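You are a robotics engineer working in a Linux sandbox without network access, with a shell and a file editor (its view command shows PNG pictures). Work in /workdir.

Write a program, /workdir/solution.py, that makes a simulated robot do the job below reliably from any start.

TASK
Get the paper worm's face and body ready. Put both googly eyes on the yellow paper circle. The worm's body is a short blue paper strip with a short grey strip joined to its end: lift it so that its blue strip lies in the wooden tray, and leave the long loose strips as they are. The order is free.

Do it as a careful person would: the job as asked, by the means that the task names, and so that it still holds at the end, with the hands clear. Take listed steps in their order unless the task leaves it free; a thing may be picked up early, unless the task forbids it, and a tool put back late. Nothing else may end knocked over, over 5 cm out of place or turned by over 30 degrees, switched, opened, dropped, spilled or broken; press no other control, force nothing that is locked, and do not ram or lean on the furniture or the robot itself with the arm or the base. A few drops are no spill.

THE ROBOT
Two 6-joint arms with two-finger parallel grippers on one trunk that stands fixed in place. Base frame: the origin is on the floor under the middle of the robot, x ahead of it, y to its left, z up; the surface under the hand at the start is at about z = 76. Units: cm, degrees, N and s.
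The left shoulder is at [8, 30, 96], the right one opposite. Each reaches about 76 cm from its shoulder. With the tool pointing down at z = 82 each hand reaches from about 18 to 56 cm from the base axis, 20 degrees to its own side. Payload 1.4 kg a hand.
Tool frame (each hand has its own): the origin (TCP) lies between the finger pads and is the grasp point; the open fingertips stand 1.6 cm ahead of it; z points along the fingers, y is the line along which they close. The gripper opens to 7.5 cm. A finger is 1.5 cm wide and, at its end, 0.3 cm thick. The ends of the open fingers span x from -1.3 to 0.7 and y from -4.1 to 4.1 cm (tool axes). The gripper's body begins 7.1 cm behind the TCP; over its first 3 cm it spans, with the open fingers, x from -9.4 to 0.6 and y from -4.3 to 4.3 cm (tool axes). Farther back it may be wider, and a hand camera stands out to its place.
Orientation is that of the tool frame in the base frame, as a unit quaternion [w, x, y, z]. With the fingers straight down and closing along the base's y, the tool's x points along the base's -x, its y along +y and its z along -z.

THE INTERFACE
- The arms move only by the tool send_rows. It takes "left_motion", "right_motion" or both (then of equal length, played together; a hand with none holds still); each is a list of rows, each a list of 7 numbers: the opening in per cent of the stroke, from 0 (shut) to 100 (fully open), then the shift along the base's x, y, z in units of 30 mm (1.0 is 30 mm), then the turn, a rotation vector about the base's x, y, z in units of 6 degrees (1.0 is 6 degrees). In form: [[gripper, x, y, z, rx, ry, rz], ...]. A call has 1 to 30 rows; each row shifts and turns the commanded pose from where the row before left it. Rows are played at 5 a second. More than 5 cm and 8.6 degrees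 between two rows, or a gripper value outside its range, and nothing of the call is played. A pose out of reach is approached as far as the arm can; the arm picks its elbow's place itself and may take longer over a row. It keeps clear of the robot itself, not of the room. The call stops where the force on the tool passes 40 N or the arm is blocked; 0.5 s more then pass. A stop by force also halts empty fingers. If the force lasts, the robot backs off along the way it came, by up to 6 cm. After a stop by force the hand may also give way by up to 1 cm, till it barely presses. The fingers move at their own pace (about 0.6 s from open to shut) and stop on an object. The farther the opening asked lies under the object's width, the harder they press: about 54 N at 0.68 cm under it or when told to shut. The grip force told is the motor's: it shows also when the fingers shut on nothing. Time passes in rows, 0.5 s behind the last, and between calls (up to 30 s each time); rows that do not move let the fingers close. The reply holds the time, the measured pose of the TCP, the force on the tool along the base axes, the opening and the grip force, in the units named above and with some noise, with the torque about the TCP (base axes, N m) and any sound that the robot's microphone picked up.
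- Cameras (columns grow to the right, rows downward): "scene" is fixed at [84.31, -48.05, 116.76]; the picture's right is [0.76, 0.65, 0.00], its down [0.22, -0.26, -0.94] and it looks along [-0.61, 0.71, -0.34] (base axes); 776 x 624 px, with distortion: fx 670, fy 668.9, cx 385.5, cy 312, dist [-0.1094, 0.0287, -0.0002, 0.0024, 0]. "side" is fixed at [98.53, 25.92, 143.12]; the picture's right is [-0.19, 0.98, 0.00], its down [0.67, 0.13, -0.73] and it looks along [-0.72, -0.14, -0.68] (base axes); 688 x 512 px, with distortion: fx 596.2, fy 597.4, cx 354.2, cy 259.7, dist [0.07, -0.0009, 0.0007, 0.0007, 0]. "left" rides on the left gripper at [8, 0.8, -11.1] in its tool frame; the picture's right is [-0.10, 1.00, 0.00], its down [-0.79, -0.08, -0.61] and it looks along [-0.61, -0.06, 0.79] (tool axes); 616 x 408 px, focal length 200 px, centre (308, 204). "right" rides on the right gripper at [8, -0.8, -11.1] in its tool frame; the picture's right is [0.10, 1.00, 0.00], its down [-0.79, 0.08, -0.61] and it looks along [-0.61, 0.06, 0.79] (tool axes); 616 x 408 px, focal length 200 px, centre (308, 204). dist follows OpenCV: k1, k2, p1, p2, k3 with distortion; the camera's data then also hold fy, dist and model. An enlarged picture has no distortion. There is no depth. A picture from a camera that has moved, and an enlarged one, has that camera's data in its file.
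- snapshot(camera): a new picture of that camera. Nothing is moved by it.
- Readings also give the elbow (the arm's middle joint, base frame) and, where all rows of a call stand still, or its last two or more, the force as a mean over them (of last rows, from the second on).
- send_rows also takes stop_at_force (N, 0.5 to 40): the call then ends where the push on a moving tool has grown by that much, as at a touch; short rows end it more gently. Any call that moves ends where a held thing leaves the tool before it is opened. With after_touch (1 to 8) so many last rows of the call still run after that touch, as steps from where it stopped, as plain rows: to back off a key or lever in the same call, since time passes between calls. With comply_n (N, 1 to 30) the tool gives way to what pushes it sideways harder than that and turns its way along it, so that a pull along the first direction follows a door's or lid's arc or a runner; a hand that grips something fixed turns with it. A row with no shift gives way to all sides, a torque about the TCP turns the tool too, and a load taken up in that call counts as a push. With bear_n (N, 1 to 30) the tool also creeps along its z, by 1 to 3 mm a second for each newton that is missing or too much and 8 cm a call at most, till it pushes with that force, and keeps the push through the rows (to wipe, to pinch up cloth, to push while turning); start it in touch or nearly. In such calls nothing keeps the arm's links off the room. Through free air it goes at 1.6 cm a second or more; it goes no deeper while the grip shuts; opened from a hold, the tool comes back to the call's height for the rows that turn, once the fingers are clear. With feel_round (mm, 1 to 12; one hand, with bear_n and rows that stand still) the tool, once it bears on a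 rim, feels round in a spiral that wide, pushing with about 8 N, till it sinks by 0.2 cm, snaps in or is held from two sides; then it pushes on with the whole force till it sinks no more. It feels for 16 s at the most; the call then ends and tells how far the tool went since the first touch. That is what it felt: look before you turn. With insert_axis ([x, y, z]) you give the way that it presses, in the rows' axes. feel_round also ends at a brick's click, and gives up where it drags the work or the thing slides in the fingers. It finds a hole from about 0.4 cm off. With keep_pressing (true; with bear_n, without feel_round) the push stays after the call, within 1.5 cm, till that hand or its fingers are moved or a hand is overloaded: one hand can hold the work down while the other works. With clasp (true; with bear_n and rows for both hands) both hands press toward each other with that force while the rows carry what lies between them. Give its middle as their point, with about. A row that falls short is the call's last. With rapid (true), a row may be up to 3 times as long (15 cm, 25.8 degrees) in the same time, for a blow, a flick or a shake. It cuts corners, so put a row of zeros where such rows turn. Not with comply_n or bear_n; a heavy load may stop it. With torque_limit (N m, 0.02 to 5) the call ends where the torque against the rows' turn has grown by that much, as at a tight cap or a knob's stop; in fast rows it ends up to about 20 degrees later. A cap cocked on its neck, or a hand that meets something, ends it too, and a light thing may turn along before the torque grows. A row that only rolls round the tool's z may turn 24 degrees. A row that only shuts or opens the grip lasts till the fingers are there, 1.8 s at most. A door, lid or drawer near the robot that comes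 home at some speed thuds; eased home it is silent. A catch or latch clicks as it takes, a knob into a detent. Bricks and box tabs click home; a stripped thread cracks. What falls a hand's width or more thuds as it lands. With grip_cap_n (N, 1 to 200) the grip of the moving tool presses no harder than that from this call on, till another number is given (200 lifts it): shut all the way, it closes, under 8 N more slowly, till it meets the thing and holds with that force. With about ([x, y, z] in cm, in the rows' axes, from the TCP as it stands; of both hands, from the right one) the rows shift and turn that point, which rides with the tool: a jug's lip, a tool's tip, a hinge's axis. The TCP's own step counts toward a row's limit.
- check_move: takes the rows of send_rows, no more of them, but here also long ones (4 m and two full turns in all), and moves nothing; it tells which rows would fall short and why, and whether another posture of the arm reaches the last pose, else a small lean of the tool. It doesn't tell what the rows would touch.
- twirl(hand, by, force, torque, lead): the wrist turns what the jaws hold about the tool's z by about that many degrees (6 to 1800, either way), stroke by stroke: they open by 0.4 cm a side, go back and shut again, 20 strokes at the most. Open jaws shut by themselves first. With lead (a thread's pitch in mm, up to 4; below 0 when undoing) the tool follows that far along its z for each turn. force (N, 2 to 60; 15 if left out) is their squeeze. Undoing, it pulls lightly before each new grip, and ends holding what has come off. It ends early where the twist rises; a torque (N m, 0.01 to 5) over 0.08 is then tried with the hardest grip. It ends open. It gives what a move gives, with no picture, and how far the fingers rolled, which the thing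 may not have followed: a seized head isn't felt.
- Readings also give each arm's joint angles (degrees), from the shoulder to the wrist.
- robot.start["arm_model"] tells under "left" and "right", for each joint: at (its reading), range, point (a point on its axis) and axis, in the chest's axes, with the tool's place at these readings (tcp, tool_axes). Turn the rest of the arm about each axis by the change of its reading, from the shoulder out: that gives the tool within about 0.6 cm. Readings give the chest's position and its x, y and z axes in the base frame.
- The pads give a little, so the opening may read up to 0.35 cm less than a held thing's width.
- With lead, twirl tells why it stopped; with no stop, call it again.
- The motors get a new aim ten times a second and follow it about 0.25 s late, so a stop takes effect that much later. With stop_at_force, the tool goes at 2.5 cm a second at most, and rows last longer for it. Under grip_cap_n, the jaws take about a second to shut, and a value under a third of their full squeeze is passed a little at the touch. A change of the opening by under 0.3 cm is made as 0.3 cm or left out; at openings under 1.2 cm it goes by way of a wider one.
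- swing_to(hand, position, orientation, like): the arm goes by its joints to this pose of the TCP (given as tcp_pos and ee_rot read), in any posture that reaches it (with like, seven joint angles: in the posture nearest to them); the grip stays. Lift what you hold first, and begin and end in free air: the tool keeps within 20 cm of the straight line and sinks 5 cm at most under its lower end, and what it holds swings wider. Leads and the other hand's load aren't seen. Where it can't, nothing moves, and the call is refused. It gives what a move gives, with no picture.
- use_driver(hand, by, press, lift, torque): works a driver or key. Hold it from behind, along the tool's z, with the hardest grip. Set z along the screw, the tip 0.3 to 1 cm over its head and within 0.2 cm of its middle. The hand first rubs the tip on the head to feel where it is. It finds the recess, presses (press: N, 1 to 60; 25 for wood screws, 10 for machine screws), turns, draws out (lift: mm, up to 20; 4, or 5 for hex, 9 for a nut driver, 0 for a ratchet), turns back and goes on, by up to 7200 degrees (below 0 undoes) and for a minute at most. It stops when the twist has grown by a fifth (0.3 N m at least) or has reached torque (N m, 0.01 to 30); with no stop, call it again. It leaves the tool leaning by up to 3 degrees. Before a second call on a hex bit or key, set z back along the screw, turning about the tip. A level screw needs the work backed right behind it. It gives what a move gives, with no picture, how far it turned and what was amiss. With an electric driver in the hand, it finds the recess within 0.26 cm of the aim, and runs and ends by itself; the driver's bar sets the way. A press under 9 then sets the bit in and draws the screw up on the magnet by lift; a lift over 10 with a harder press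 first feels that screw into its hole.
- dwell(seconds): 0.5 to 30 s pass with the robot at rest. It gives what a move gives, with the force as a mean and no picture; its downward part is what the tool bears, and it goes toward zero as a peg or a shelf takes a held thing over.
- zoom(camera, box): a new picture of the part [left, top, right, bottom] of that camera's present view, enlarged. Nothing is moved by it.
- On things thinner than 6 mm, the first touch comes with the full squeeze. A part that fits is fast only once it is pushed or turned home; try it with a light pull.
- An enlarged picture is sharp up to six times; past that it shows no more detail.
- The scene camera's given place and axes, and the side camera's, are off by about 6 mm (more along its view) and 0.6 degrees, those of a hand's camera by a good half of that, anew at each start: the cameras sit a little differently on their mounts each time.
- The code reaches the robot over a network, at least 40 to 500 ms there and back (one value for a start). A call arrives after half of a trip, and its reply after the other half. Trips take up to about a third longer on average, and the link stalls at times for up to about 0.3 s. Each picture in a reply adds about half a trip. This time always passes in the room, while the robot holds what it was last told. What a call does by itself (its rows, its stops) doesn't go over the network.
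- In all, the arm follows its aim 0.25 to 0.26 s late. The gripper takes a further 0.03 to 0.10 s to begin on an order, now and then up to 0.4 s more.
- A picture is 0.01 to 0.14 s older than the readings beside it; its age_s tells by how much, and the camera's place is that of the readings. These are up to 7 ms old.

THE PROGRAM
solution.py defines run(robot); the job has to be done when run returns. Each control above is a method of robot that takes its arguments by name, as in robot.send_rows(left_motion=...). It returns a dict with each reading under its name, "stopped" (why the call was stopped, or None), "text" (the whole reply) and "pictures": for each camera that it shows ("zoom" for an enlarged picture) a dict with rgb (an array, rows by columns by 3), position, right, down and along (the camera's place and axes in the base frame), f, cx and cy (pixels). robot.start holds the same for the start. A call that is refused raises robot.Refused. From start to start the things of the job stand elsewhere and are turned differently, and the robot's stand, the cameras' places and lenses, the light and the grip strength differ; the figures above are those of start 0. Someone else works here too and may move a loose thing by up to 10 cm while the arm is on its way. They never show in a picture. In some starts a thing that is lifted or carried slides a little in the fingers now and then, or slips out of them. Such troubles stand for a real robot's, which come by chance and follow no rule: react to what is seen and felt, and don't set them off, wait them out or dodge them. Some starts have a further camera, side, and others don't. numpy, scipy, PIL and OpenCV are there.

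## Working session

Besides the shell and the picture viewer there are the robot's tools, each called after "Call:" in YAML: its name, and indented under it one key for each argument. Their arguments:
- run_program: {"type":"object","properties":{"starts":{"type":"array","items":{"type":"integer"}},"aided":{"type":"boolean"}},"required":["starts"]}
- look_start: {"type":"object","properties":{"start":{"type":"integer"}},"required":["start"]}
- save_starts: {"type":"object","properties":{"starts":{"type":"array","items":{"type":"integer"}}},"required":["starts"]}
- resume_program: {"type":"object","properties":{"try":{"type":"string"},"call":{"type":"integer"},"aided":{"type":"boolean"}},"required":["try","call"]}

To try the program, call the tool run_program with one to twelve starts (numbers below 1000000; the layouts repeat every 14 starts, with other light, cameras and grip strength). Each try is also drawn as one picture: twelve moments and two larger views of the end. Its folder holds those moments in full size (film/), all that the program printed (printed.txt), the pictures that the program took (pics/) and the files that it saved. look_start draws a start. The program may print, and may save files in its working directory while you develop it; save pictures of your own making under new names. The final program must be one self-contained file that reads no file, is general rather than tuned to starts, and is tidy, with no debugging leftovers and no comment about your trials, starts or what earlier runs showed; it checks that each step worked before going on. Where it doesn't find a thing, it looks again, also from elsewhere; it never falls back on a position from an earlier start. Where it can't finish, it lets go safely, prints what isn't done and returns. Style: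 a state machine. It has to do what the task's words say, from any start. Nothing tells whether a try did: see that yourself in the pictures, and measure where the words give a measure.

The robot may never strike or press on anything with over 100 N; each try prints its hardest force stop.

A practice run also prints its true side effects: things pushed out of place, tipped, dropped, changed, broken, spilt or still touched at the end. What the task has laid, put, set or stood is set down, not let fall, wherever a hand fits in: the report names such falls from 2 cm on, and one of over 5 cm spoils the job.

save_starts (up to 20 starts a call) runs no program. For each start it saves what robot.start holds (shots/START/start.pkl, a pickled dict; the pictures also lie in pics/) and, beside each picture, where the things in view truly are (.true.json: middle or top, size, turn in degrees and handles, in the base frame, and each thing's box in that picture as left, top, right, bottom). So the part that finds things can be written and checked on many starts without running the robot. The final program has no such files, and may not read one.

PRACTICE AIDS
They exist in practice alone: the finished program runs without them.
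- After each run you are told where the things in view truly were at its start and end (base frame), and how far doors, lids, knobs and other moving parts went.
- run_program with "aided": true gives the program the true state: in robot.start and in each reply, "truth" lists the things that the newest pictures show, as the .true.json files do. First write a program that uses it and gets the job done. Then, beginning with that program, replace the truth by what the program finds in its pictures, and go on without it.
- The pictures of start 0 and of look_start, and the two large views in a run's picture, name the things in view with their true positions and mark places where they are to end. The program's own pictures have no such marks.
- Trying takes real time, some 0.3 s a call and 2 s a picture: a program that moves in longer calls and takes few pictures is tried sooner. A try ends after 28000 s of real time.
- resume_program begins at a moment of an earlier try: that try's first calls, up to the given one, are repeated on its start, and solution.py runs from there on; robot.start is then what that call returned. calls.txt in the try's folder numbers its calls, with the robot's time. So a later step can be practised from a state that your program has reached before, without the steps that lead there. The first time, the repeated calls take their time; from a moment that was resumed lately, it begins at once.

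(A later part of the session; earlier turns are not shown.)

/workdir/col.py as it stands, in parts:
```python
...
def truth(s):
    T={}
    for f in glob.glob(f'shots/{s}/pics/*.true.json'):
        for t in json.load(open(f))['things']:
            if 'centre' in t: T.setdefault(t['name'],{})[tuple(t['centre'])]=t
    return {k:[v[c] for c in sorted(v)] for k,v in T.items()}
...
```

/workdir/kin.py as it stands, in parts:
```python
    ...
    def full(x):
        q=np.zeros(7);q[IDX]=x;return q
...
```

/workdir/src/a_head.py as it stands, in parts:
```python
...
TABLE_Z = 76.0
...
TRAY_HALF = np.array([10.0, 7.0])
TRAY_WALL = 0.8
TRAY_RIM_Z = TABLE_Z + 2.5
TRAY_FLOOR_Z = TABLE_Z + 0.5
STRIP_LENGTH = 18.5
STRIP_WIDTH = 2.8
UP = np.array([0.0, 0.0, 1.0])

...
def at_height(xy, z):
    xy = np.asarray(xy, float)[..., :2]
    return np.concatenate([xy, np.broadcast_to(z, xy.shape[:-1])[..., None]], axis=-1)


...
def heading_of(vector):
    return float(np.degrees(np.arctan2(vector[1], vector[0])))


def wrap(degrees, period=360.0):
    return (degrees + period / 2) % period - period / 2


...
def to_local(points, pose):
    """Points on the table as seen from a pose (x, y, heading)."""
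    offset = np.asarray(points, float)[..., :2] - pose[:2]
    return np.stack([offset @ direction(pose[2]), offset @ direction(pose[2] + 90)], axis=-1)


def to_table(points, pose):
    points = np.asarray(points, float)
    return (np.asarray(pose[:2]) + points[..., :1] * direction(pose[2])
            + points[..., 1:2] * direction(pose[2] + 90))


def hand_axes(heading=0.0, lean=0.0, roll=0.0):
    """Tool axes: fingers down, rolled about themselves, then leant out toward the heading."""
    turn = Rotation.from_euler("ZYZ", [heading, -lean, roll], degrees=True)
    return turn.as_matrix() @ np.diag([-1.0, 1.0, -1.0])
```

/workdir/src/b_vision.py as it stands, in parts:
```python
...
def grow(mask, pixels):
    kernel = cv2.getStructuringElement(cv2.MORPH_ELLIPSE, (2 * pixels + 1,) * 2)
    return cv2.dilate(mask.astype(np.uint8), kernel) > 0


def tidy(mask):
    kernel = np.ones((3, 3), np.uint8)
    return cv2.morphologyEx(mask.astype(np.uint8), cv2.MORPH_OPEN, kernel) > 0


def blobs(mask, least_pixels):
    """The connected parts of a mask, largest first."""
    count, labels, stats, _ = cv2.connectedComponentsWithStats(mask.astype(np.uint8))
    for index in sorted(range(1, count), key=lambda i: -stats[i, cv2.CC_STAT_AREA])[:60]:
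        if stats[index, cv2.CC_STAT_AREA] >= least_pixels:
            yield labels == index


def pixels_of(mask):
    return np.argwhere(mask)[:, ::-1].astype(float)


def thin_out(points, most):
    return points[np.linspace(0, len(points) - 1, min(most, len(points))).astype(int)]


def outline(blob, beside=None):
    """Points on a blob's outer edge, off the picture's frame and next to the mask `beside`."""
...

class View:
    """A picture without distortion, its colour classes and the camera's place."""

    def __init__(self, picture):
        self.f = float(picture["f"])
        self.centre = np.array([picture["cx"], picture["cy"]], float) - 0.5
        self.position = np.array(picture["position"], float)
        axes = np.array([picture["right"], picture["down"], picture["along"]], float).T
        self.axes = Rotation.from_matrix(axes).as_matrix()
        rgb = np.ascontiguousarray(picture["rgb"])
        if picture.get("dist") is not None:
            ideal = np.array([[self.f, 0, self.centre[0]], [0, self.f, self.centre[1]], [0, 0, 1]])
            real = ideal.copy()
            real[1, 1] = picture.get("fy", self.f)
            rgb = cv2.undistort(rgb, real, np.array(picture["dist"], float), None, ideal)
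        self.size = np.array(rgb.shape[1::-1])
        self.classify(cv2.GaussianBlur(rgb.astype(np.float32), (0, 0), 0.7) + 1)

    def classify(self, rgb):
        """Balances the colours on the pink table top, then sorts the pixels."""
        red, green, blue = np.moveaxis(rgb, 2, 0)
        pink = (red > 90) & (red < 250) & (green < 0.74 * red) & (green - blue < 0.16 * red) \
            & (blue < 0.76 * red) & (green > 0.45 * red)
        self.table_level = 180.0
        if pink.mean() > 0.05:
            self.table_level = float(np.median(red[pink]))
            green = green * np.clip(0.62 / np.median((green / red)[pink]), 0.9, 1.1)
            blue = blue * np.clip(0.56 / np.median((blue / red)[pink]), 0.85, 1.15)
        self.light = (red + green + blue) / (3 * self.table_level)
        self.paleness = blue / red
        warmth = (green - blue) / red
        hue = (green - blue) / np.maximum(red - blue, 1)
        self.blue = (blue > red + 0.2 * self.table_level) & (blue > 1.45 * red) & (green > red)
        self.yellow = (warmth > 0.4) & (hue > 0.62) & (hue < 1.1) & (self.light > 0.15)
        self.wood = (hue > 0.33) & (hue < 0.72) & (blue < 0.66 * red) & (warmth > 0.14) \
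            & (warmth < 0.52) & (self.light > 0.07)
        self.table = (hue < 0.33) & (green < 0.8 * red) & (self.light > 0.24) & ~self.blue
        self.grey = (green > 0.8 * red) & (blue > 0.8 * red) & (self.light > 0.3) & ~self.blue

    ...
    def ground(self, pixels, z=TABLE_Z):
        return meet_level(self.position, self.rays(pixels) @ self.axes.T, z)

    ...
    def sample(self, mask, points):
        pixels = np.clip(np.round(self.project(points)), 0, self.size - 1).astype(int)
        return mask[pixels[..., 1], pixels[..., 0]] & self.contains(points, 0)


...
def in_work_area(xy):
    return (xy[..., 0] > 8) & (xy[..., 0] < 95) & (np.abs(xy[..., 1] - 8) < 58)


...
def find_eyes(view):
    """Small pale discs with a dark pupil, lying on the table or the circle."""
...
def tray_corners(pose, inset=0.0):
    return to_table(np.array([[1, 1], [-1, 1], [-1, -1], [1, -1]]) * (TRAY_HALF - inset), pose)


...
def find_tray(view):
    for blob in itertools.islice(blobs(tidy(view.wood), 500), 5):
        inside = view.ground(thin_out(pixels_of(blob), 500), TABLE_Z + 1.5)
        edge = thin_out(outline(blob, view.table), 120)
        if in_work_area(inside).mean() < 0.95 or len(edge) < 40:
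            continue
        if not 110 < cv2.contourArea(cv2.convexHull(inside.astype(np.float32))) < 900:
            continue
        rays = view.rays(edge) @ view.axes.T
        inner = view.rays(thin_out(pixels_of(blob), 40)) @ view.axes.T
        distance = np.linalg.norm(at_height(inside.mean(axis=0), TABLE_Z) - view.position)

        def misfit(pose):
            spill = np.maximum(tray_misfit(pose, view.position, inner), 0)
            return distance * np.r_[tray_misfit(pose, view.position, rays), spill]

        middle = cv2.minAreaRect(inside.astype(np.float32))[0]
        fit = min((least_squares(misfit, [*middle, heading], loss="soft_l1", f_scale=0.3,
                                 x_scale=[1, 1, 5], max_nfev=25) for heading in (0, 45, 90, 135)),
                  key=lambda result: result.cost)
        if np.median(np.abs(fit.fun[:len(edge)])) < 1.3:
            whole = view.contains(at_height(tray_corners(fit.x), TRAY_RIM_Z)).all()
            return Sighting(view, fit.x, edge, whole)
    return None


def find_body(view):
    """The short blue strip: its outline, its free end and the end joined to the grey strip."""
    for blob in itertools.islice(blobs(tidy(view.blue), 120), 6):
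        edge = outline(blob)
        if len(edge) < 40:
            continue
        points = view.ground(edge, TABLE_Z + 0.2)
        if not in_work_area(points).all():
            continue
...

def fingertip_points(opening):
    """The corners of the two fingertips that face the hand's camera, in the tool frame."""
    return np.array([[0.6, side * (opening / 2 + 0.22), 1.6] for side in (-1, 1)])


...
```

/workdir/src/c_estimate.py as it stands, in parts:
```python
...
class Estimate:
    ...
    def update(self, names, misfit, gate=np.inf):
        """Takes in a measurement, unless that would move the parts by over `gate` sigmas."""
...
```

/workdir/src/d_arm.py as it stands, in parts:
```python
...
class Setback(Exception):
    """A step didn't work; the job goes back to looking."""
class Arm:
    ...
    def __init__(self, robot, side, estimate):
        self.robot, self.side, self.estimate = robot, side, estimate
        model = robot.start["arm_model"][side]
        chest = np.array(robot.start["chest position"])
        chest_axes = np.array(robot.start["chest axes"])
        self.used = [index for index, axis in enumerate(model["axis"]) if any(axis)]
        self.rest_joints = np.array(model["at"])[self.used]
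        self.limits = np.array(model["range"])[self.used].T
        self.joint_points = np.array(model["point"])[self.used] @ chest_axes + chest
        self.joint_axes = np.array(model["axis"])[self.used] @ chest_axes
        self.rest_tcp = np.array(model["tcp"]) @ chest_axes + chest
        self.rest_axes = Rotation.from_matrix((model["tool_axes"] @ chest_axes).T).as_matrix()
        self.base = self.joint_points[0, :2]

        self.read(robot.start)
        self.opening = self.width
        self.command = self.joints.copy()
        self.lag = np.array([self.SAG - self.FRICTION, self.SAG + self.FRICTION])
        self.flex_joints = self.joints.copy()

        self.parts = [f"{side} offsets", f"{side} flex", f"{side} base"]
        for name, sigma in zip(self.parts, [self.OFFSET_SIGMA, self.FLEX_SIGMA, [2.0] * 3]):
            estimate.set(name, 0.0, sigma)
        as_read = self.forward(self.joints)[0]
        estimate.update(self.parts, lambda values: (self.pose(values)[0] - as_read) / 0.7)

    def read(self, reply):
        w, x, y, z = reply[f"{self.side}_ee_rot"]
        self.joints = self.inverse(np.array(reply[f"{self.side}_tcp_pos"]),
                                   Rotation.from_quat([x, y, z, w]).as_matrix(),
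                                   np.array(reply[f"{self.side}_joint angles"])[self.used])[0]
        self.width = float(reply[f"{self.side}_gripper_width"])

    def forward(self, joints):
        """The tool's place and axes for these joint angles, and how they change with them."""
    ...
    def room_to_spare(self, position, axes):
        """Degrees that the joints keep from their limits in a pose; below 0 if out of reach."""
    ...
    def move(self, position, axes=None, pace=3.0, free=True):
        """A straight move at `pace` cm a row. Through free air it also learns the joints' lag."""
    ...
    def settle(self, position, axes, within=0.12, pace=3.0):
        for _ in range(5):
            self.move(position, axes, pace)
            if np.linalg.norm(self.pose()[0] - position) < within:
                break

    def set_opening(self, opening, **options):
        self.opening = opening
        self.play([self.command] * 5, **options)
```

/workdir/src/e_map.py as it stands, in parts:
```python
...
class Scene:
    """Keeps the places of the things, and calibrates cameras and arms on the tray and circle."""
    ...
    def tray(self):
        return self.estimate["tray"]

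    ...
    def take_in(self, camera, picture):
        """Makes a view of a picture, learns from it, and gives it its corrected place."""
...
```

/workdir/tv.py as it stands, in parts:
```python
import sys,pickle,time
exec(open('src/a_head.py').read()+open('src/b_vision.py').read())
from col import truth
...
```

View /workdir/v/a.png

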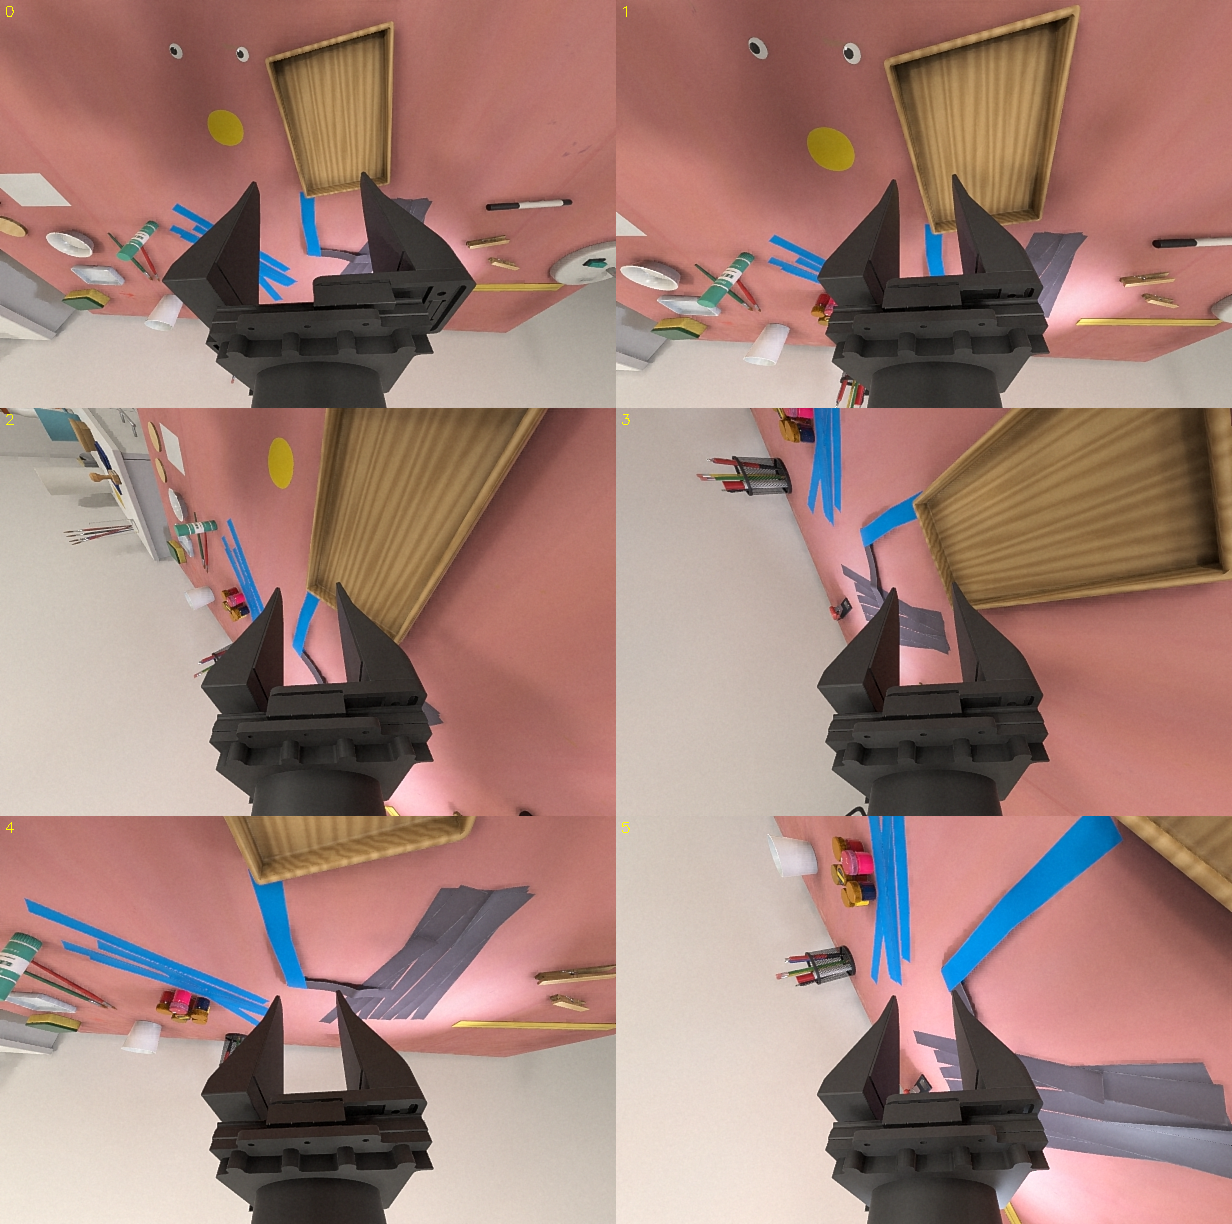

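```bash
cd /workdir; cat > shape.py <<'EOF'
import sys,pickle,time,glob
exec(''.join(open(f).read() for f in sorted(glob.glob('src/[a-e]_*.py'))))
from col import truth
np.set_printoptions(precision=2,suppress=True,linewidth=200)
class R: pass
for run,s in [('007_start4',4),('007_start3',3)]:
    D=pickle.load(open(f'runs/{run}/log.pkl','rb'));T=truth(s);cc=np.array(T['paper circle'][0]['centre'][:2])
    r=R();r.start=D['start'];S=Scene(r)
    tt=T['wooden tray'][0]
    S.estimate.set('tray',[*tt['centre'][:2],tt['yaw']],[.05,.05,.3]);S.estimate.set('circle',cc,[.05,.05])
    V=[S.take_in(cam,r.start['pictures'][cam]) for cam in ['side','scene','left','right']]
    for e in D['log']:
        if 'pic' in e: S.arms[e['h']].read(e['last']);V.append(S.take_in(e['h'],e['pic']))
    print(S.circle-cc,S.tray,tt)
    pose=np.array([*(cc+[19.85,13.67]),7.6]);O=[]
    for v in V:
        for b in blobs(tidy(v.blue),100):
            l=to_local(v.ground(pixels_of(b).mean(0),76.3),pose)
            if abs(l[0])<9 and abs(l[1])<2.5:
                e=outline(b,v.table)
                if len(e)>20: O.append((v,thin_out(e,80)))
    K=np.linspace(-9.25,9.25,7)
    def res(x):
        Rr=[]
        for v,e in O:
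            l=to_local(v.ground(e,76.3),pose)
            for i in range(3):
                z=np.interp(l[:,0],K,x[:7])+np.clip(l[:,1],-1.4,1.4)/1.4*np.interp(l[:,0],K,x[7:14]);l=to_local(v.ground(e,76+z),pose)
            Rr.append(np.maximum(abs(l[:,0]-x[21])-x[22]/2,abs(l[:,1]-np.interp(l[:,0],K,x[14:21]))-x[23]/2))
        return np.concatenate(Rr+[x[7:14]*.3])
    o=least_squares(res,np.r_[np.full(7,.3),np.zeros(14),0,18.5,2.7],loss='soft_l1',f_scale=.1);x=o.x
    print(len(O),'z',x[:7],'tw',x[7:14],'lat',x[14:21],x[21:],np.median(abs(o.fun)))
EOF
python3 shape.py
```

```text
[ 0.03 -0.05] [  46.97   19.45 -165.14] {'name': 'wooden tray', 'centre': [47.0, 19.4, 77.2], 'size': [20.0, 14.0, 2.5], 'yaw': -165.0, 'tilt': 0, 'foot_top_z': [76.0, 78.5], 'box': [188, 125, 312, 240]}
17 z [ 0.02 -0.06  0.18  0.43  0.68  0.68  0.45] tw [-0.04 -0.07 -0.02  0.01  0.07  0.21  0.26] lat [ 0.1  -0.2  -0.42 -0.41 -0.2   0.08 -0.36] [ 0.18 18.33  2.74] 0.09339495607446902
[ 0.   -0.05] [30.   21.35 93.25] {'name': 'wooden tray', 'centre': [30.0, 21.3, 77.2], 'size': [20.0, 14.0, 2.5], 'yaw': 93.0, 'tilt': 0, 'foot_top_z': [76.0, 78.5], 'box': [55, 0, 293, 119]}
18 z [0.02 0.11 0.24 0.43 0.75 0.9  0.57] tw [ 0.03 -0.03  0.02  0.   -0.07  0.    0.54] lat [ 0.05 -0.13 -0.36 -0.32 -0.1   0.12 -0.33] [ 0.38 18.79  2.64] 0.09952857842072027
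```

```bash
cd /workdir; python3 - <<'EOF'
import pickle,glob,cv2
exec(''.join(open(f).read() for f in sorted(glob.glob('src/[a-e]_*.py'))))
np.set_printoptions(precision=2,suppress=True)
d=pickle.load(open('shots/0/start.pkl','rb'))
a=cv2.resize(d['pictures']['scene']['rgb'][200:330,330:470,::-1],None,fx=5,fy=5);b=cv2.resize(d['pictures']['side']['rgb'][100:230,450:590,::-1],None,fx=5,fy=5)
cv2.imwrite('v/a.png',np.clip(np.hstack([a,b]).astype(int)*2,0,255).astype(np.uint8))
def ray(cam,u):
    p=d['pictures'][cam];K=np.array([[p['f'],0,p['cx']],[0,p['fy'],p['cy']],[0,0,1]])
    x=cv2.undistortPoints(np.array([[u]],float),K,np.array(p['dist']))[0,0]
    r=x[0]*np.array(p['right'])+x[1]*np.array(p['down'])+p['along'];return np.array(p['position']),r/np.linalg.norm(r)
for u,v in [((433,256),(565,195)),((433,290),(557,226))]:
    (o1,r1),(o2,r2)=ray('scene',u),ray('side',v);t=np.linalg.lstsq(np.c_[r1,-r2],o2-o1,rcond=None)[0];print(o1+t[0]*r1,o2+t[1]*r2)
EOF
```

```text
[16.26 43.8  85.61] [16.33 43.82 85.51]
[16.29 44.01 79.26] [16.35 44.03 79.18]
```

View /workdir/v/a.png

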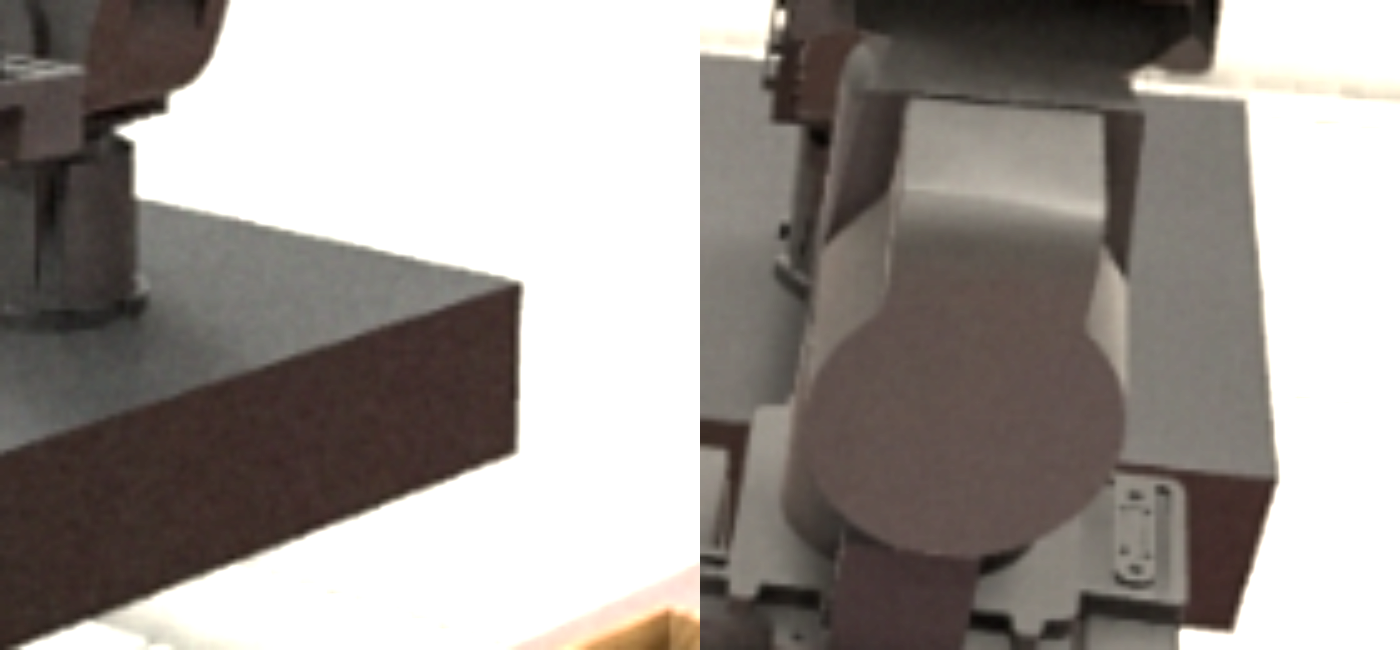

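```bash
cd /workdir; python3 - <<'EOF'
s=open('src/b_vision.py').read()
a=s.index('def find_body(view):');b=s.index('def fingertip_points')
new='''def strip_points(pose, along, across):
    """Points on the blue strip as it lies on the table, arched toward its joined end."""
    along, across = np.broadcast_arrays(along, across)
    return at_height(to_table(np.stack([along, across], axis=-1), pose), strip_height(along))


def strip_height(along):
    return TABLE_Z + np.interp(along, [-6.0, 4.0, STRIP_HALF[0]], [0.03, 0.75, 0.55])


def strip_misfit(pose, view, pixels):
    """How far outside the blue strip each of these picture points lies."""
    local = to_local(view.ground(pixels, TABLE_Z + 0.4), pose)
    for _ in range(2):
        local = to_local(view.ground(pixels, strip_height(local[:, 0])), pose)
    return (np.abs(local) - STRIP_HALF).max(axis=1)


def fit_strip(view, blob, guess):
    """Fits the strip to a blue blob; what the blob doesn't show stays as guessed."""
    edge = thin_out(outline(blob, view.table), 150)
    inside = thin_out(outline(blob), 50)
    if len(edge) < 25:
        return None

    def misfit(pose):
        return np.r_[strip_misfit(pose, view, edge), np.maximum(strip_misfit(pose, view, inside), 0),
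                     (pose - guess) * [0.1, 0.1, 0.05]]

    fit = least_squares(misfit, guess, loss="soft_l1", f_scale=0.25, x_scale=[1, 1, 5])
    spill = np.percentile(strip_misfit(fit.x, view, inside), 95)
    bare = view.sample(view.table, strip_points(fit.x, np.linspace(-8, 8, 17), 0.0)).mean()
    if np.median(np.abs(fit.fun[:len(edge)])) > 0.35 or spill > 1.2 or bare > 0.15:
        return None
    return fit.x


def find_body(view):
    """The short blue strip, heading from its free end to the end with the grey strip."""
    for blob in itertools.islice(blobs(tidy(view.blue), 120), 6):
        points = view.ground(pixels_of(blob), TABLE_Z + 0.3)
        if not in_work_area(points).all():
            continue
        corners = cv2.boxPoints(cv2.minAreaRect(points.astype(np.float32))).astype(float)
        long_side, short_side = sorted([corners[1] - corners[0], corners[2] - corners[1]],
                                       key=np.linalg.norm, reverse=True)
        length, width = np.linalg.norm(long_side), np.linalg.norm(short_side)
        if not (0.8 < length / (2 * STRIP_HALF[0]) < 1.2 and 1.5 < width < 6.0):
            continue
        pose = np.array([*corners.mean(axis=0), heading_of(long_side)])
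        beside = np.array([[x, y] for x in np.linspace(-2.4, -0.4, 5) + length / 2
                           for y in np.linspace(2.5, 8, 8)])
        grey = [view.sample(view.grey, at_height(to_table(sign * beside, pose), TABLE_Z + 0.7)).mean()
                for sign in (1, -1)]
        if abs(grey[0] - grey[1]) < 0.3:
            continue
        pose[2] = wrap(pose[2] + 180 * (grey[1] > grey[0]))
        pose = fit_strip(view, blob, pose)
        if pose is not None:
            return pose
    return None


def follow_body(view, pose):
    """The blue strip near its last known pose, of which only a part need be in view."""
    middle_line = strip_points(pose, np.linspace(-9, 9, 37)[:, None], [-1.2, 0.0, 1.2])
    blob = max(blobs(tidy(view.blue), 120), key=lambda b: view.sample(b, middle_line).sum(),
               default=None)
    if blob is None or view.sample(blob, middle_line).mean() < 0.12:
        return None
    return fit_strip(view, blob, pose)


'''
s=s[:a]+new+s[b:]
s=s.replace("""        self.grey = (green > 0.8 * red) & (blue > 0.8 * red) & (self.light > 0.3) & ~self.blue""","""        self.grey = (green > 0.72 * red) & (blue > 0.8 * red) & ~self.blue""")
s=s.replace("""self.table = (hue < 0.33) & (green < 0.8 * red) & (self.light > 0.24) & ~self.blue""","""self.table = (hue < 0.33) & (green < 0.8 * red) & (blue < 0.85 * red) & (self.light > 0.24)""")
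s=s.replace("""        if in_work_area(inside).mean() < 0.95 or len(edge) < 40:
            continue""","""        if in_work_area(inside).mean() < 0.95 or len(edge) < 40:
            continue
        if view.table[grow(blob, 6) & ~grow(blob, 3)].mean() < 0.4:
            continue""")
open('src/b_vision.py','w').write(s)
s=open('src/a_head.py').read()
s=s.replace("""STRIP_LENGTH = 18.5
STRIP_WIDTH = 2.8
""","""STRIP_HALF = np.array([9.25, 1.38])
PLATFORM_FRONT_X = 16.3
PLATFORM_TOP_Z = 85.7
FINGER_REACH = 1.6
""")
open('src/a_head.py','w').write(s)
EOF
cat > tb.py <<'EOF'
import sys,pickle,time,glob
exec(''.join(open(f).read() for f in sorted(glob.glob('src/[a-e]_*.py'))))
from col import truth
np.set_printoptions(precision=2,suppress=True,linewidth=200)
class R: pass
f=lambda b,p:'   --  ' if b is None else np.r_[to_local(b[:2],p),wrap(b[2]-p[2])]
for run,s in [('007_start4',4),('007_start3',3)]:
    D=pickle.load(open(f'runs/{run}/log.pkl','rb'))
    r=R();r.start=D['start'];S=Scene(r)
    V=[S.take_in(cam,r.start['pictures'][cam]) for cam in ['side','scene','left','right']]
    for e in D['log']:
        if 'pic' in e: S.arms[e['h']].read(e['last']);V.append(S.take_in(e['h'],e['pic']))
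    p=np.array([*(S.circle+[20.1,13.5]),7.6])
    for v in V: print(f(find_body(v),p),f(follow_body(v,p+[.6,.6,3]),p),end=' | ')
    print()
for s in range(40):
    r=R();r.start=pickle.load(open(f'shots/{s}/start.pkl','rb'));S=Scene(r);T=truth(s)
    V=[S.take_in(cam,r.start['pictures'][cam]) for cam in ['side','scene','left','right']]
    p=np.array([*(S.circle+[20.1,13.5]),7.6]);tt=T['wooden tray'][0]
    print(s,'C',S.circle-T['paper circle'][0]['centre'][:2],'T',np.r_[S.tray[:2]-tt['centre'][:2],wrap(S.tray[2]-tt['yaw'],180)],*[f(find_body(v),p) for v in V],[len(find_eyes(v)) for v in V])
EOF
python3 tb.py
```

```text
[-0.24  0.44  0.75] [-0.24  0.44  0.76] | [ 0.1   0.11 -0.48] [ 0.11  0.11 -0.48] |    --   [-0.75  0.02  3.93] |    --      --   | [-0.5   0.03  0.78] [-0.5   0.03  0.79] |    --   [ 0.18 -0.02 -0.46] | [-0.06  0.08 -0.38] [-0.06  0.08 -0.38] | [-0.44 -0.15  0.83] [-0.44 -0.15  0.85] |    --   [-3.58  0.15 -0.21] | [-0.48  0.06  1.16] [-0.48  0.06  1.17] | [-0.54  0.05  0.55] [-0.54  0.05  0.57] |    --   [-0.11  0.27  1.8 ] |    --      --   | [-0.38  0.16  0.24] [-0.36  0.16  0.3 ] |    --   [ 0.04  0.56 -0.04] |    --      --   |    --      --   |    --      --   | [0.33 0.08 1.12] [0.33 0.08 1.12] | [0.01 0.07 0.87] [0.01 0.07 0.88] | 
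   --   [ 0.25 -0.03  0.18] | [ 0.49 -0.25  0.33] [ 0.49 -0.25  0.34] |    --      --   |    --   [ 0.57 -0.03 -1.72] | [-0.02  0.06  0.58] [-0.02  0.06  0.59] |    --      --   |    --      --   | [0.21 0.01 0.23] [0.22 0.01 0.24] |    --   [ 0.01  0.07 -0.21] | [-0.1  -0.08  0.94] [-0.1  -0.08  0.95] | [0.17 0.04 0.6 ] [0.17 0.04 0.61] | [-0.17  0.19  0.92] [-0.17  0.19  0.93] | [-0.07 -0.15  0.58] [-0.07 -0.15  0.59] | [ 0.35  0.05 -0.15] [ 0.35  0.05 -0.14] | [ 0.6  -0.08  0.88] [ 0.6  -0.08  0.9 ] |    --      --   |    --   [ 1.   -0.19  6.61] |    --      --   | [0.8  0.39 1.37] [0.8  0.39 1.38] | [0.47 0.1  0.76] [0.47 0.1  0.77] | 
0 C [0.02 0.07] T [-0.02  0.28  0.49]    --   [ 0.01  0.01 -0.3 ]    --      --   [2, 2, 2, 2]
1 C [-0.37  0.01] T [-0.49  0.28 -0.3 ] [-0.03  0.5   0.19] [0.42 0.81 0.2 ] [-0.44  0.12  0.9 ]    --   [2, 2, 2, 2]
2 C [ 0.29 -0.35] T [ 0.2  -0.15 -0.07] [-1.41 -0.47  0.83] [ 0.07 -0.23 -0.43] [-0.18 -0.18  0.68]    --   [2, 2, 2, 2]
3 C [ 0.31 -0.12] T [0.27 0.01 0.41]    --   [ 0.32 -0.13  0.33]    --      --   [2, 2, 2, 2]
4 C [ 0.23 -0.1 ] T [0.13 0.07 0.24] [-0.23  0.39  0.75] [ 0.11  0.06 -0.48]    --      --   [2, 2, 2, 2]
5 C [ 0.26 -0.42] T [ 0.12 -0.25 -0.06] [-0.6   0.04  0.97] [-0.2   0.31  0.51] [ 0.04 -0.44 -0.09]    --   [2, 2, 2, 2]
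6 C [ 0.38 -0.43] T [ 0.26 -0.04 -0.11] [-0.84  1.57  0.55] [-0.7   0.68  0.83] [-0.42  0.65  1.52]    --   [2, 2, 2, 2]
7 C [-0.22 -0.87] T [-0.2  -0.72 -0.  ] [-0.25 -0.27  1.25] [ 0.19 -0.1   0.  ] [-0.17 -0.49  0.43]    --   [2, 2, 2, 2]
8 C [ 0.52 -0.42] T [ 0.3  -0.02  0.24] [-0.78  0.65  0.92] [-1.3   0.57  1.98] [ 0.35 -0.25  1.3 ]    --   [2, 2, 2, 2]
9 C [ 0.12 -0.08] T [0.08 0.17 0.03] [-0.89  0.04  0.72]    --   [ 0.23 -0.28  0.08]    --   [2, 2, 2, 2]
10 C [ 0.28 -0.08] T [0.34 0.39 0.18]    --   [-0.22 -0.13 -1.26]    --      --   [2, 2, 2, 2]
11 C [0.22 0.01] T [ 0.15  0.32 -0.13] [-0.15  0.43  0.1 ] [-0.6   0.64  0.7 ] [-0.87  0.    2.68]    --   [1, 2, 2, 1]
12 C [-0.16 -0.46] T [-0.46 -0.01  0.78]    --   [ 0.04  1.46 -0.1 ] [-0.31  0.57  1.73]    --   [2, 2, 2, 2]
13 C [-0.36 -0.58] T [-0.46 -0.25  0.3 ]    --   [-0.33  0.3   0.63]    --      --   [2, 2, 2, 2]
14 C [ 0.5  -0.06] T [ 0.49  0.44 -0.58] [-0.07  0.94 -0.44] [-0.06  0.74 -0.4 ] [-0.2   0.01  0.61]    --   [2, 2, 2, 2]
15 C [-0.03 -0.21] T [-0.12  0.1  -0.42] [-0.66  0.45  1.05] [-0.52  0.5   0.68] [-0.12 -0.21  2.02]    --   [2, 2, 2, 2]
16 C [0. 0.] T [-0.03  0.16 -0.25]    --      --   [-0.47 -0.14  0.76]    --   [2, 2, 2, 2]
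17 C [ 0.06 -0.11] T [-0.12  0.05  0.55] [-0.75  0.48  0.13] [-0.3  -0.01  0.69] [-0.71  0.11  1.66]    --   [2, 2, 2, 2]
18 C [ 0.43 -0.2 ] T [ 0.38 -0.06  0.26] [-1.06  0.64  1.04] [-0.72  0.62  0.44] [-0.59  0.07  1.65]    --   [2, 2, 2, 1]
19 C [0.25 0.04] T [0.07 0.26 0.23] [-0.84 -0.88  1.09]    --   [ 0.02 -0.15  1.29]    --   [2, 2, 2, 2]
20 C [ 0.35 -0.48] T [ 0.25 -0.09 -0.34] [ 0.17  1.23 -0.16] [-0.16  0.68 -0.12] [-0.22  0.05  0.53]    --   [2, 2, 2, 2]
21 C [-0.37 -0.43] T [-0.36 -0.37  0.11] [-0.53  0.59  0.88] [-0.58  0.44 -0.05] [-0.28 -0.18  0.42]    --   [2, 2, 2, 2]
22 C [ 0.18 -0.53] T [ 0.12  0.07 -0.56] [-0.58  0.47 -0.18]    --   [-0.05 -0.01 -0.08]    --   [2, 2, 2, 2]
23 C [-0.17 -0.56] T [-0.22 -0.38  0.  ] [-0.6   0.41  0.34] [-0.69 -0.46  1.23]    --      --   [2, 2, 2, 2]
24 C [ 0.46 -0.34] T [0.26 0.08 0.85] [-0.45 -0.69  1.48] [-0.2  -0.06  0.18]    --      --   [2, 2, 2, 2]
25 C [ 0.4  -0.18] T [ 0.42  0.04 -0.58] [ 0.12  0.8  -0.12] [ 0.1  -0.06  0.26]    --      --   [2, 2, 2, 2]
26 C [ 0.48 -0.6 ] T [ 0.39 -0.29  0.32] [ 0.32 -0.79  0.39] [0.48 0.89 0.16]    --      --   [2, 2, 2, 2]
27 C [ 0.07 -0.48] T [-0.07 -0.25  0.56]    --   [ 0.06  0.59 -0.14] [-0.18 -0.11  0.77]    --   [2, 2, 2, 2]
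28 C [-0.09  0.07] T [-0.23  0.52 -0.51] [0.56 0.62 0.39] [ 0.19  0.37 -0.76] [-0.61  0.09  0.48]    --   [2, 2, 2, 2]
29 C [-0.13 -0.43] T [-0.1  -0.29 -0.61] [-0.3  -0.09  1.14] [-0.14 -0.21  0.13] [-0.56 -0.37  0.29]    --   [2, 2, 2, 2]
30 C [ 0.2  -0.24] T [ 0.22  0.13 -0.45] [ 0.46  1.19 -0.23] [ 0.31  0.27 -0.61] [-0.06 -0.14  0.18]    --   [2, 2, 2, 2]
31 C [ 0.24 -0.09] T [0.22 0.06 0.22] [-0.2  -1.06  0.61] [ 0.42 -0.34  0.36] [-0.16 -0.12  1.18]    --   [2, 2, 2, 2]
32 C [ 0.12 -0.32] T [ 0.15 -0.19 -0.09] [-0.13  0.33  0.7 ] [0.08 0.   0.72]    --      --   [2, 2, 2, 2]
33 C [ 0.41 -0.4 ] T [ 0.33 -0.2  -0.22] [-0.73 -0.34  0.93] [ 0.09 -0.62  0.86] [ 0.16 -0.56  0.9 ]    --   [2, 2, 2, 2]
34 C [ 0.23 -0.39] T [ 0.01  0.17 -0.02] [-0.99  0.61  0.53]    --   [-0.5   0.94  2.06]    --   [2, 2, 0, 2]
35 C [-0.19 -0.55] T [-0.18 -0.41 -0.08]    --   [ 0.01  0.16 -0.05] [-0.44 -0.04  0.31]    --   [2, 2, 2, 2]
36 C [ 0.4  -0.12] T [ 0.42  0.29 -0.3 ] [-0.7   0.54  0.32]    --   [ 0.23 -0.27 -0.25]    --   [2, 2, 2, 2]
37 C [-0.12  0.09] T [-0.06  0.23 -0.39] [-0.08  1.06  0.14] [-0.69  0.27  0.5 ] [-0.32 -0.15  0.36]    --   [2, 1, 2, 2]
38 C [ 0.27 -0.5 ] T [ 0.2  -0.05  0.45] [ 0.45 -0.11  1.16] [-0.26 -0.15  0.29] [-0.14 -0.37  0.42]    --   [0, 2, 2, 2]
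39 C [-0.11 -0.2 ] T [-0.13 -0.02 -0.53]    --   [-0.22 -0.22  0.55] [-0.38 -0.34  0.69]    --   [2, 2, 2, 2]
```

```bash
cd /workdir; python3 - <<'EOF'
s=open('src/b_vision.py').read()
s=s.replace("(pose - guess) * [0.1, 0.1, 0.05]]","to_local(pose, guess) * [0.7, 0.2], 0.1 * (pose[2] - guess[2])]")
open('src/b_vision.py','w').write(s)
s=open('src/a_head.py').read()
s=s.replace("""FINGER_REACH = 1.6
""","""FINGER_REACH = 1.6
TRAVEL_Z = TABLE_Z + 9.0
EYE_OPENING = 3.4
STRIP_OPENING = 2.2
GRIP_FORCE = 10.0
""")
open('src/a_head.py','w').write(s)
s=open('src/d_arm.py').read()
s=s.replace("""        self.flex_joints = self.joints.copy()

        self.parts""","""        self.flex_joints = self.joints.copy()
        as_read, axes_as_read = self.forward(self.joints)[:2]
        camera = robot.start["pictures"][side]
        self.camera_position = (camera["position"] - as_read) @ axes_as_read
        self.camera_axes = axes_as_read.T @ camera_axes(camera)

        self.parts""")
s=s.replace("""        as_read = self.forward(self.joints)[0]
""","")
s=s.replace("""    def set_opening(""","""    def touch_down(self, position, axes):
        \"\"\"Lowers the hand till it rests, then eases off. Gives its height over `position`.\"\"\"
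        self.settle(position + 0.8 * UP, axes)
        for depth in (0.6, 1.2):
            self.move(position - depth * UP, axes, pace=0.35, free=False)
            resting = self.pose()[0]
            if resting[2] > position[2] - depth + 0.35:
                self.move(resting + 0.05 * UP, axes, free=False)
                return self.pose()[0][2] - position[2]
        raise Setback("the hand met nothing where the surface should be")

    def learn_height(self, height):
        self.estimate.update(self.parts, lambda values: (self.pose(values)[0][2:] - height) / 0.1)

    def rise(self, height, pace=3.0):
        position = self.pose()[0]
        if position[2] < height - 0.5:
            self.move(at_height(position, height), pace=pace)

    def travel(self, position, axes):
        \"\"\"Goes to a pose by way of the travel height.\"\"\"
        self.rise(TRAVEL_Z)
        self.move(at_height(position, max(position[2], TRAVEL_Z)), axes)
        if position[2] < TRAVEL_Z:
            self.move(position, axes, pace=2.0)

    def set_opening(""")
open('src/d_arm.py','w').write(s)
s=open('src/b_vision.py').read()
s=s.replace('''class View:''','''def camera_axes(picture):
    axes = np.array([picture["right"], picture["down"], picture["along"]], float).T
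    return Rotation.from_matrix(axes).as_matrix()


class View:''')
s=s.replace('''        axes = np.array([picture["right"], picture["down"], picture["along"]], float).T
        self.axes = Rotation.from_matrix(axes).as_matrix()
''','''        self.axes = camera_axes(picture)
''')
open('src/b_vision.py','w').write(s)
EOF
cat > src/f_plan.py <<'EOF'


# ---------------------------------------------------------------- planning

def hand_outline(opening):
    """Points on the outside of the fingers and of the hand's camera, in the tool frame."""
    fingers = [[x, side * (opening / 2 + 0.3 + 0.37 * back), FINGER_REACH - back]
               for back in np.arange(0.0, 7.4, 0.4) for side in (-1, 1)
               for x in np.linspace(0.7, -1.0 - 1.1 * back, 7)]
    return np.array(fingers + list(itertools.product((6.0, 10.5), (-3.0, 3.0), (-13.5, -8.5))))


def clearance(position, axes, opening, tray):
    """The least gap between the hand and the tray's walls or the robot's platform."""
    points = position + hand_outline(opening) @ axes.T
    gap = np.maximum(points[:, 0] - PLATFORM_FRONT_X, points[:, 2] - PLATFORM_TOP_Z) - 1.5
    if tray is not None:
        outside = (np.abs(to_local(points, tray)) - TRAY_HALF).max(axis=1)
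        beside_wall = np.maximum(outside, -outside - TRAY_WALL)
        gap = np.minimum(gap, np.maximum(beside_wall, points[:, 2] - TRAY_RIM_Z))
    return float(gap.min())


def viewpoint(arm, points, orientations):
    """A hand pose from which its camera sees as many of the points as it can past the fingers."""
    options = []
    for rank, axes in enumerate(orientations):
        camera_turn = axes @ arm.camera_axes
        for distance in np.arange(16.0, 42.0, 3.0):
            camera = points.mean(axis=0) - distance * camera_turn @ [0.0, -0.44, 0.9]
            position = camera - axes @ arm.camera_position
            local = (points - camera) @ camera_turn
            column, row = local[:, :2].T / np.maximum(local[:, 2], 0.1)
            seen = (abs(column) < 1.4) & (row > -0.95) \
                & (row < -0.18 + 0.9 * np.maximum(abs(column) - 0.3, 0))
            if position[2] >= TRAVEL_Z - 1:
                options.append((12 * (1 - seen.mean()) + rank / 6 + distance / 15, position, axes))
    for _, position, axes in sorted(options, key=lambda option: option[0]):
        if clearance(position, axes, arm.opening, None) > 1 and arm.room_to_spare(position, axes) > 6:
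            return position, axes
    raise Setback("no place to look from is within reach")


def overhead_orientations(arm, spot):
    radial = heading_of(spot[:2] - arm.base)
    return [hand_axes(radial + turn, lean) for lean in (0, 12, 24, 34)
            for turn in (0, -30, 30, -60, 60)]


class Pinch:
    """A way to take the blue strip by its faces, one finger slid under its arched edge."""

    ALONG = 3.3

    def __init__(self, arm, side, skew):
        self.arm, self.side = arm, side
        self.turn = -side * (90 - skew)

    def axes(self, body, lean=50):
        return hand_axes(body[2] + self.turn, lean, self.side * 90)

    def open_pose(self, body, outside, lean=50, surface=TABLE_Z):
        """The lower fingertip on the surface, so far outside the strip's middle line."""
        axes = self.axes(body, lean)
        along = self.ALONG - outside / np.tan(np.radians(abs(self.turn)))
        tip = at_height(to_table([along, self.side * outside], body), surface)
        return tip - axes @ [0.0, self.side * (STRIP_OPENING / 2 + 0.3), FINGER_REACH], axes


def plan_body(arms, body, tray):
    """The pinch, and the pose across the tray from corner to corner, that are easiest to reach."""
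    options = []
    for (rank, arm), side, skew in itertools.product(enumerate(arms), (1, -1), (15, 30, 45, 60)):
        pinch = Pinch(arm, side, skew)
        if min(clearance(*pinch.open_pose(body, outside), STRIP_OPENING, tray)
               for outside in (2.6, 0.0)) < 0.4:
            continue
        for slant in (-29, 29, 151, 209):
            goal = np.array([*tray[:2], body[2] + wrap(tray[2] + slant - body[2])])
            gap = clearance(*pinch.open_pose(goal, 0.0, 40, TRAY_FLOOR_Z), STRIP_OPENING, tray)
            cost = 2 * rank + 2 * (side < 0) + abs(skew - 30) / 15 - 2 * min(gap, 0.3) \
                + abs(goal[2] - body[2] - 10) / 30
            options.append((cost, pinch, goal))
    for _, pinch, goal in sorted(options, key=lambda option: option[0]):
        poses = [pinch.open_pose(body, 2.6), pinch.open_pose(body, -0.5),
                 pinch.open_pose(body, 0.0, 45, TABLE_Z + 6),
                 pinch.open_pose(goal, 0.0, 40, TABLE_Z + 6),
                 pinch.open_pose(goal, 0.0, 40, TRAY_FLOOR_Z)]
        if all(pinch.arm.room_to_spare(*pose) > 4 and clearance(*pose, STRIP_OPENING, None) > 0
               for pose in poses):
            return pinch, goal
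    raise Setback("the body can't be reached")
EOF
cat > tp.py <<'EOF'
import sys,pickle,time,glob
exec(''.join(open(f).read() for f in sorted(glob.glob('src/[a-f]_*.py'))))
from col import truth
np.set_printoptions(precision=2,suppress=True,linewidth=200)
class R: pass
for s in range(14):
    r=R();r.start=pickle.load(open(f'shots/{s}/start.pkl','rb'));S=Scene(r);T=truth(s)
    V=[S.take_in(cam,r.start['pictures'][cam]) for cam in ['side','scene','left','right']]
    p=np.array([*(S.circle+[20.1,13.5]),8.]);t0=time.time()
    try:
        pinch,goal=plan_body(S.arms.values(),p,S.tray);a=pinch.arm
        print(s,a.side,pinch.side,pinch.turn,goal,'slant',round(wrap(goal[2]-S.tray[2],180)),'gap %.2f'%clearance(*pinch.open_pose(goal, 0.0, 40, TRAY_FLOOR_Z), STRIP_OPENING, S.tray),'room',round(a.room_to_spare(*pinch.open_pose(p,0))),round(a.room_to_spare(*pinch.open_pose(goal,0,40))),'%.1fs'%(time.time()-t0),end=' ')
        print(viewpoint(a,strip_points(p,np.linspace(-10.5,10.5,8)[:,None],[-2,2]).reshape(-1,3),[pinch.axes(p)])[0],viewpoint(a,at_height(tray_corners(S.tray),78.5),[pinch.axes(goal,40)])[0],viewpoint(a,at_height(tray_corners(S.tray,-1),78.5),overhead_orientations(a,S.tray))[0])
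    except Setback as e: print(s,e)
EOF
python3 tp.py
```

```text
0 left 1 -45 [33.98 26.48 58.49] slant -29 gap 0.96 room 46 8 0.1s 0 no place to look from is within reach
1 left 1 -60 [36.61 18.68 25.7 ] slant 29 gap -0.23 room 52 29 0.0s [46.35 27.1  92.58] [ 21.65  28.91 100.02] [36.12 20.84 97.77]
2 left 1 -60 [ 29.    21.45 -59.07] slant 29 gap -0.23 room 54 38 0.1s [47.08 31.74 92.62] [34.97 23.32 84.52] [31.5  21.64 94.86]
3 left 1 -60 [ 30.27  21.31 -57.59] slant 29 gap -0.23 room 50 31 0.1s [47.07 32.02 92.61] [36.21 23.36 84.55] [32.77 21.56 94.9 ]
4 left 1 -30 [ 47.13  19.47 -13.76] slant -29 gap 0.75 room 45 62 0.1s [57.77 23.37 87.07] [ 34.11  32.06 100.05] [46.4  21.51 97.8 ]
5 left 1 -60 [36.22 24.95 18.94] slant 29 gap -0.23 room 47 35 0.0s [46.96 36.68 92.56] [ 22.54  36.88 100.  ] [ 26.67  26.57 101.76]
6 left 1 -30 [47.56 23.16 30.89] slant 29 gap -0.10 room 34 25 0.1s [57.89 18.01 87.02] [35.21 24.84 93.35] [44.73 30.53 99.33]
7 left 1 -30 [ 45.8   13.78 -84.  ] slant 29 gap -0.10 room 29 21 0.2s 7 no place to look from is within reach
8 left 1 -45 [ 42.5   37.08 -19.76] slant -29 gap 0.96 room 51 48 0.1s [50.84 32.35 90.79] [44.46 43.04 84.54] [ 33.07  35.19 101.82]
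9 left 1 -60 [32.98 28.57 67.03] slant -29 gap 0.54 room 46 5 0.0s [41.92 42.05 92.62] [20.54 28.97 93.4 ] [ 28.45  28.76 103.31]
10 left 1 -60 [38.74 31.49 66.18] slant -29 gap 0.54 room 52 19 0.0s [47.01 32.   92.61] [ 20.74  29.56 100.05] [ 35.32  31.23 100.53]
11 left 1 -30 [ 47.15  21.22 -50.13] slant 29 gap -0.10 room 37 48 0.1s [57.72 23.43 87.04] [50.58 26.44 84.51] [46.25 20.73 95.02]
12 left 1 -60 [ 31.64  23.29 -54.22] slant 29 gap -0.23 room 57 40 0.1s [46.64 26.71 92.59] [37.49 25.68 84.51] [33.56 23.68 97.83]
13 left 1 -60 [ 33.64  21.55 -13.7 ] slant 29 gap -0.23 room 55 46 0.0s [46.38 21.5  92.61] [30.85 35.55 95.61] [ 34.63  22.33 100.75]
```

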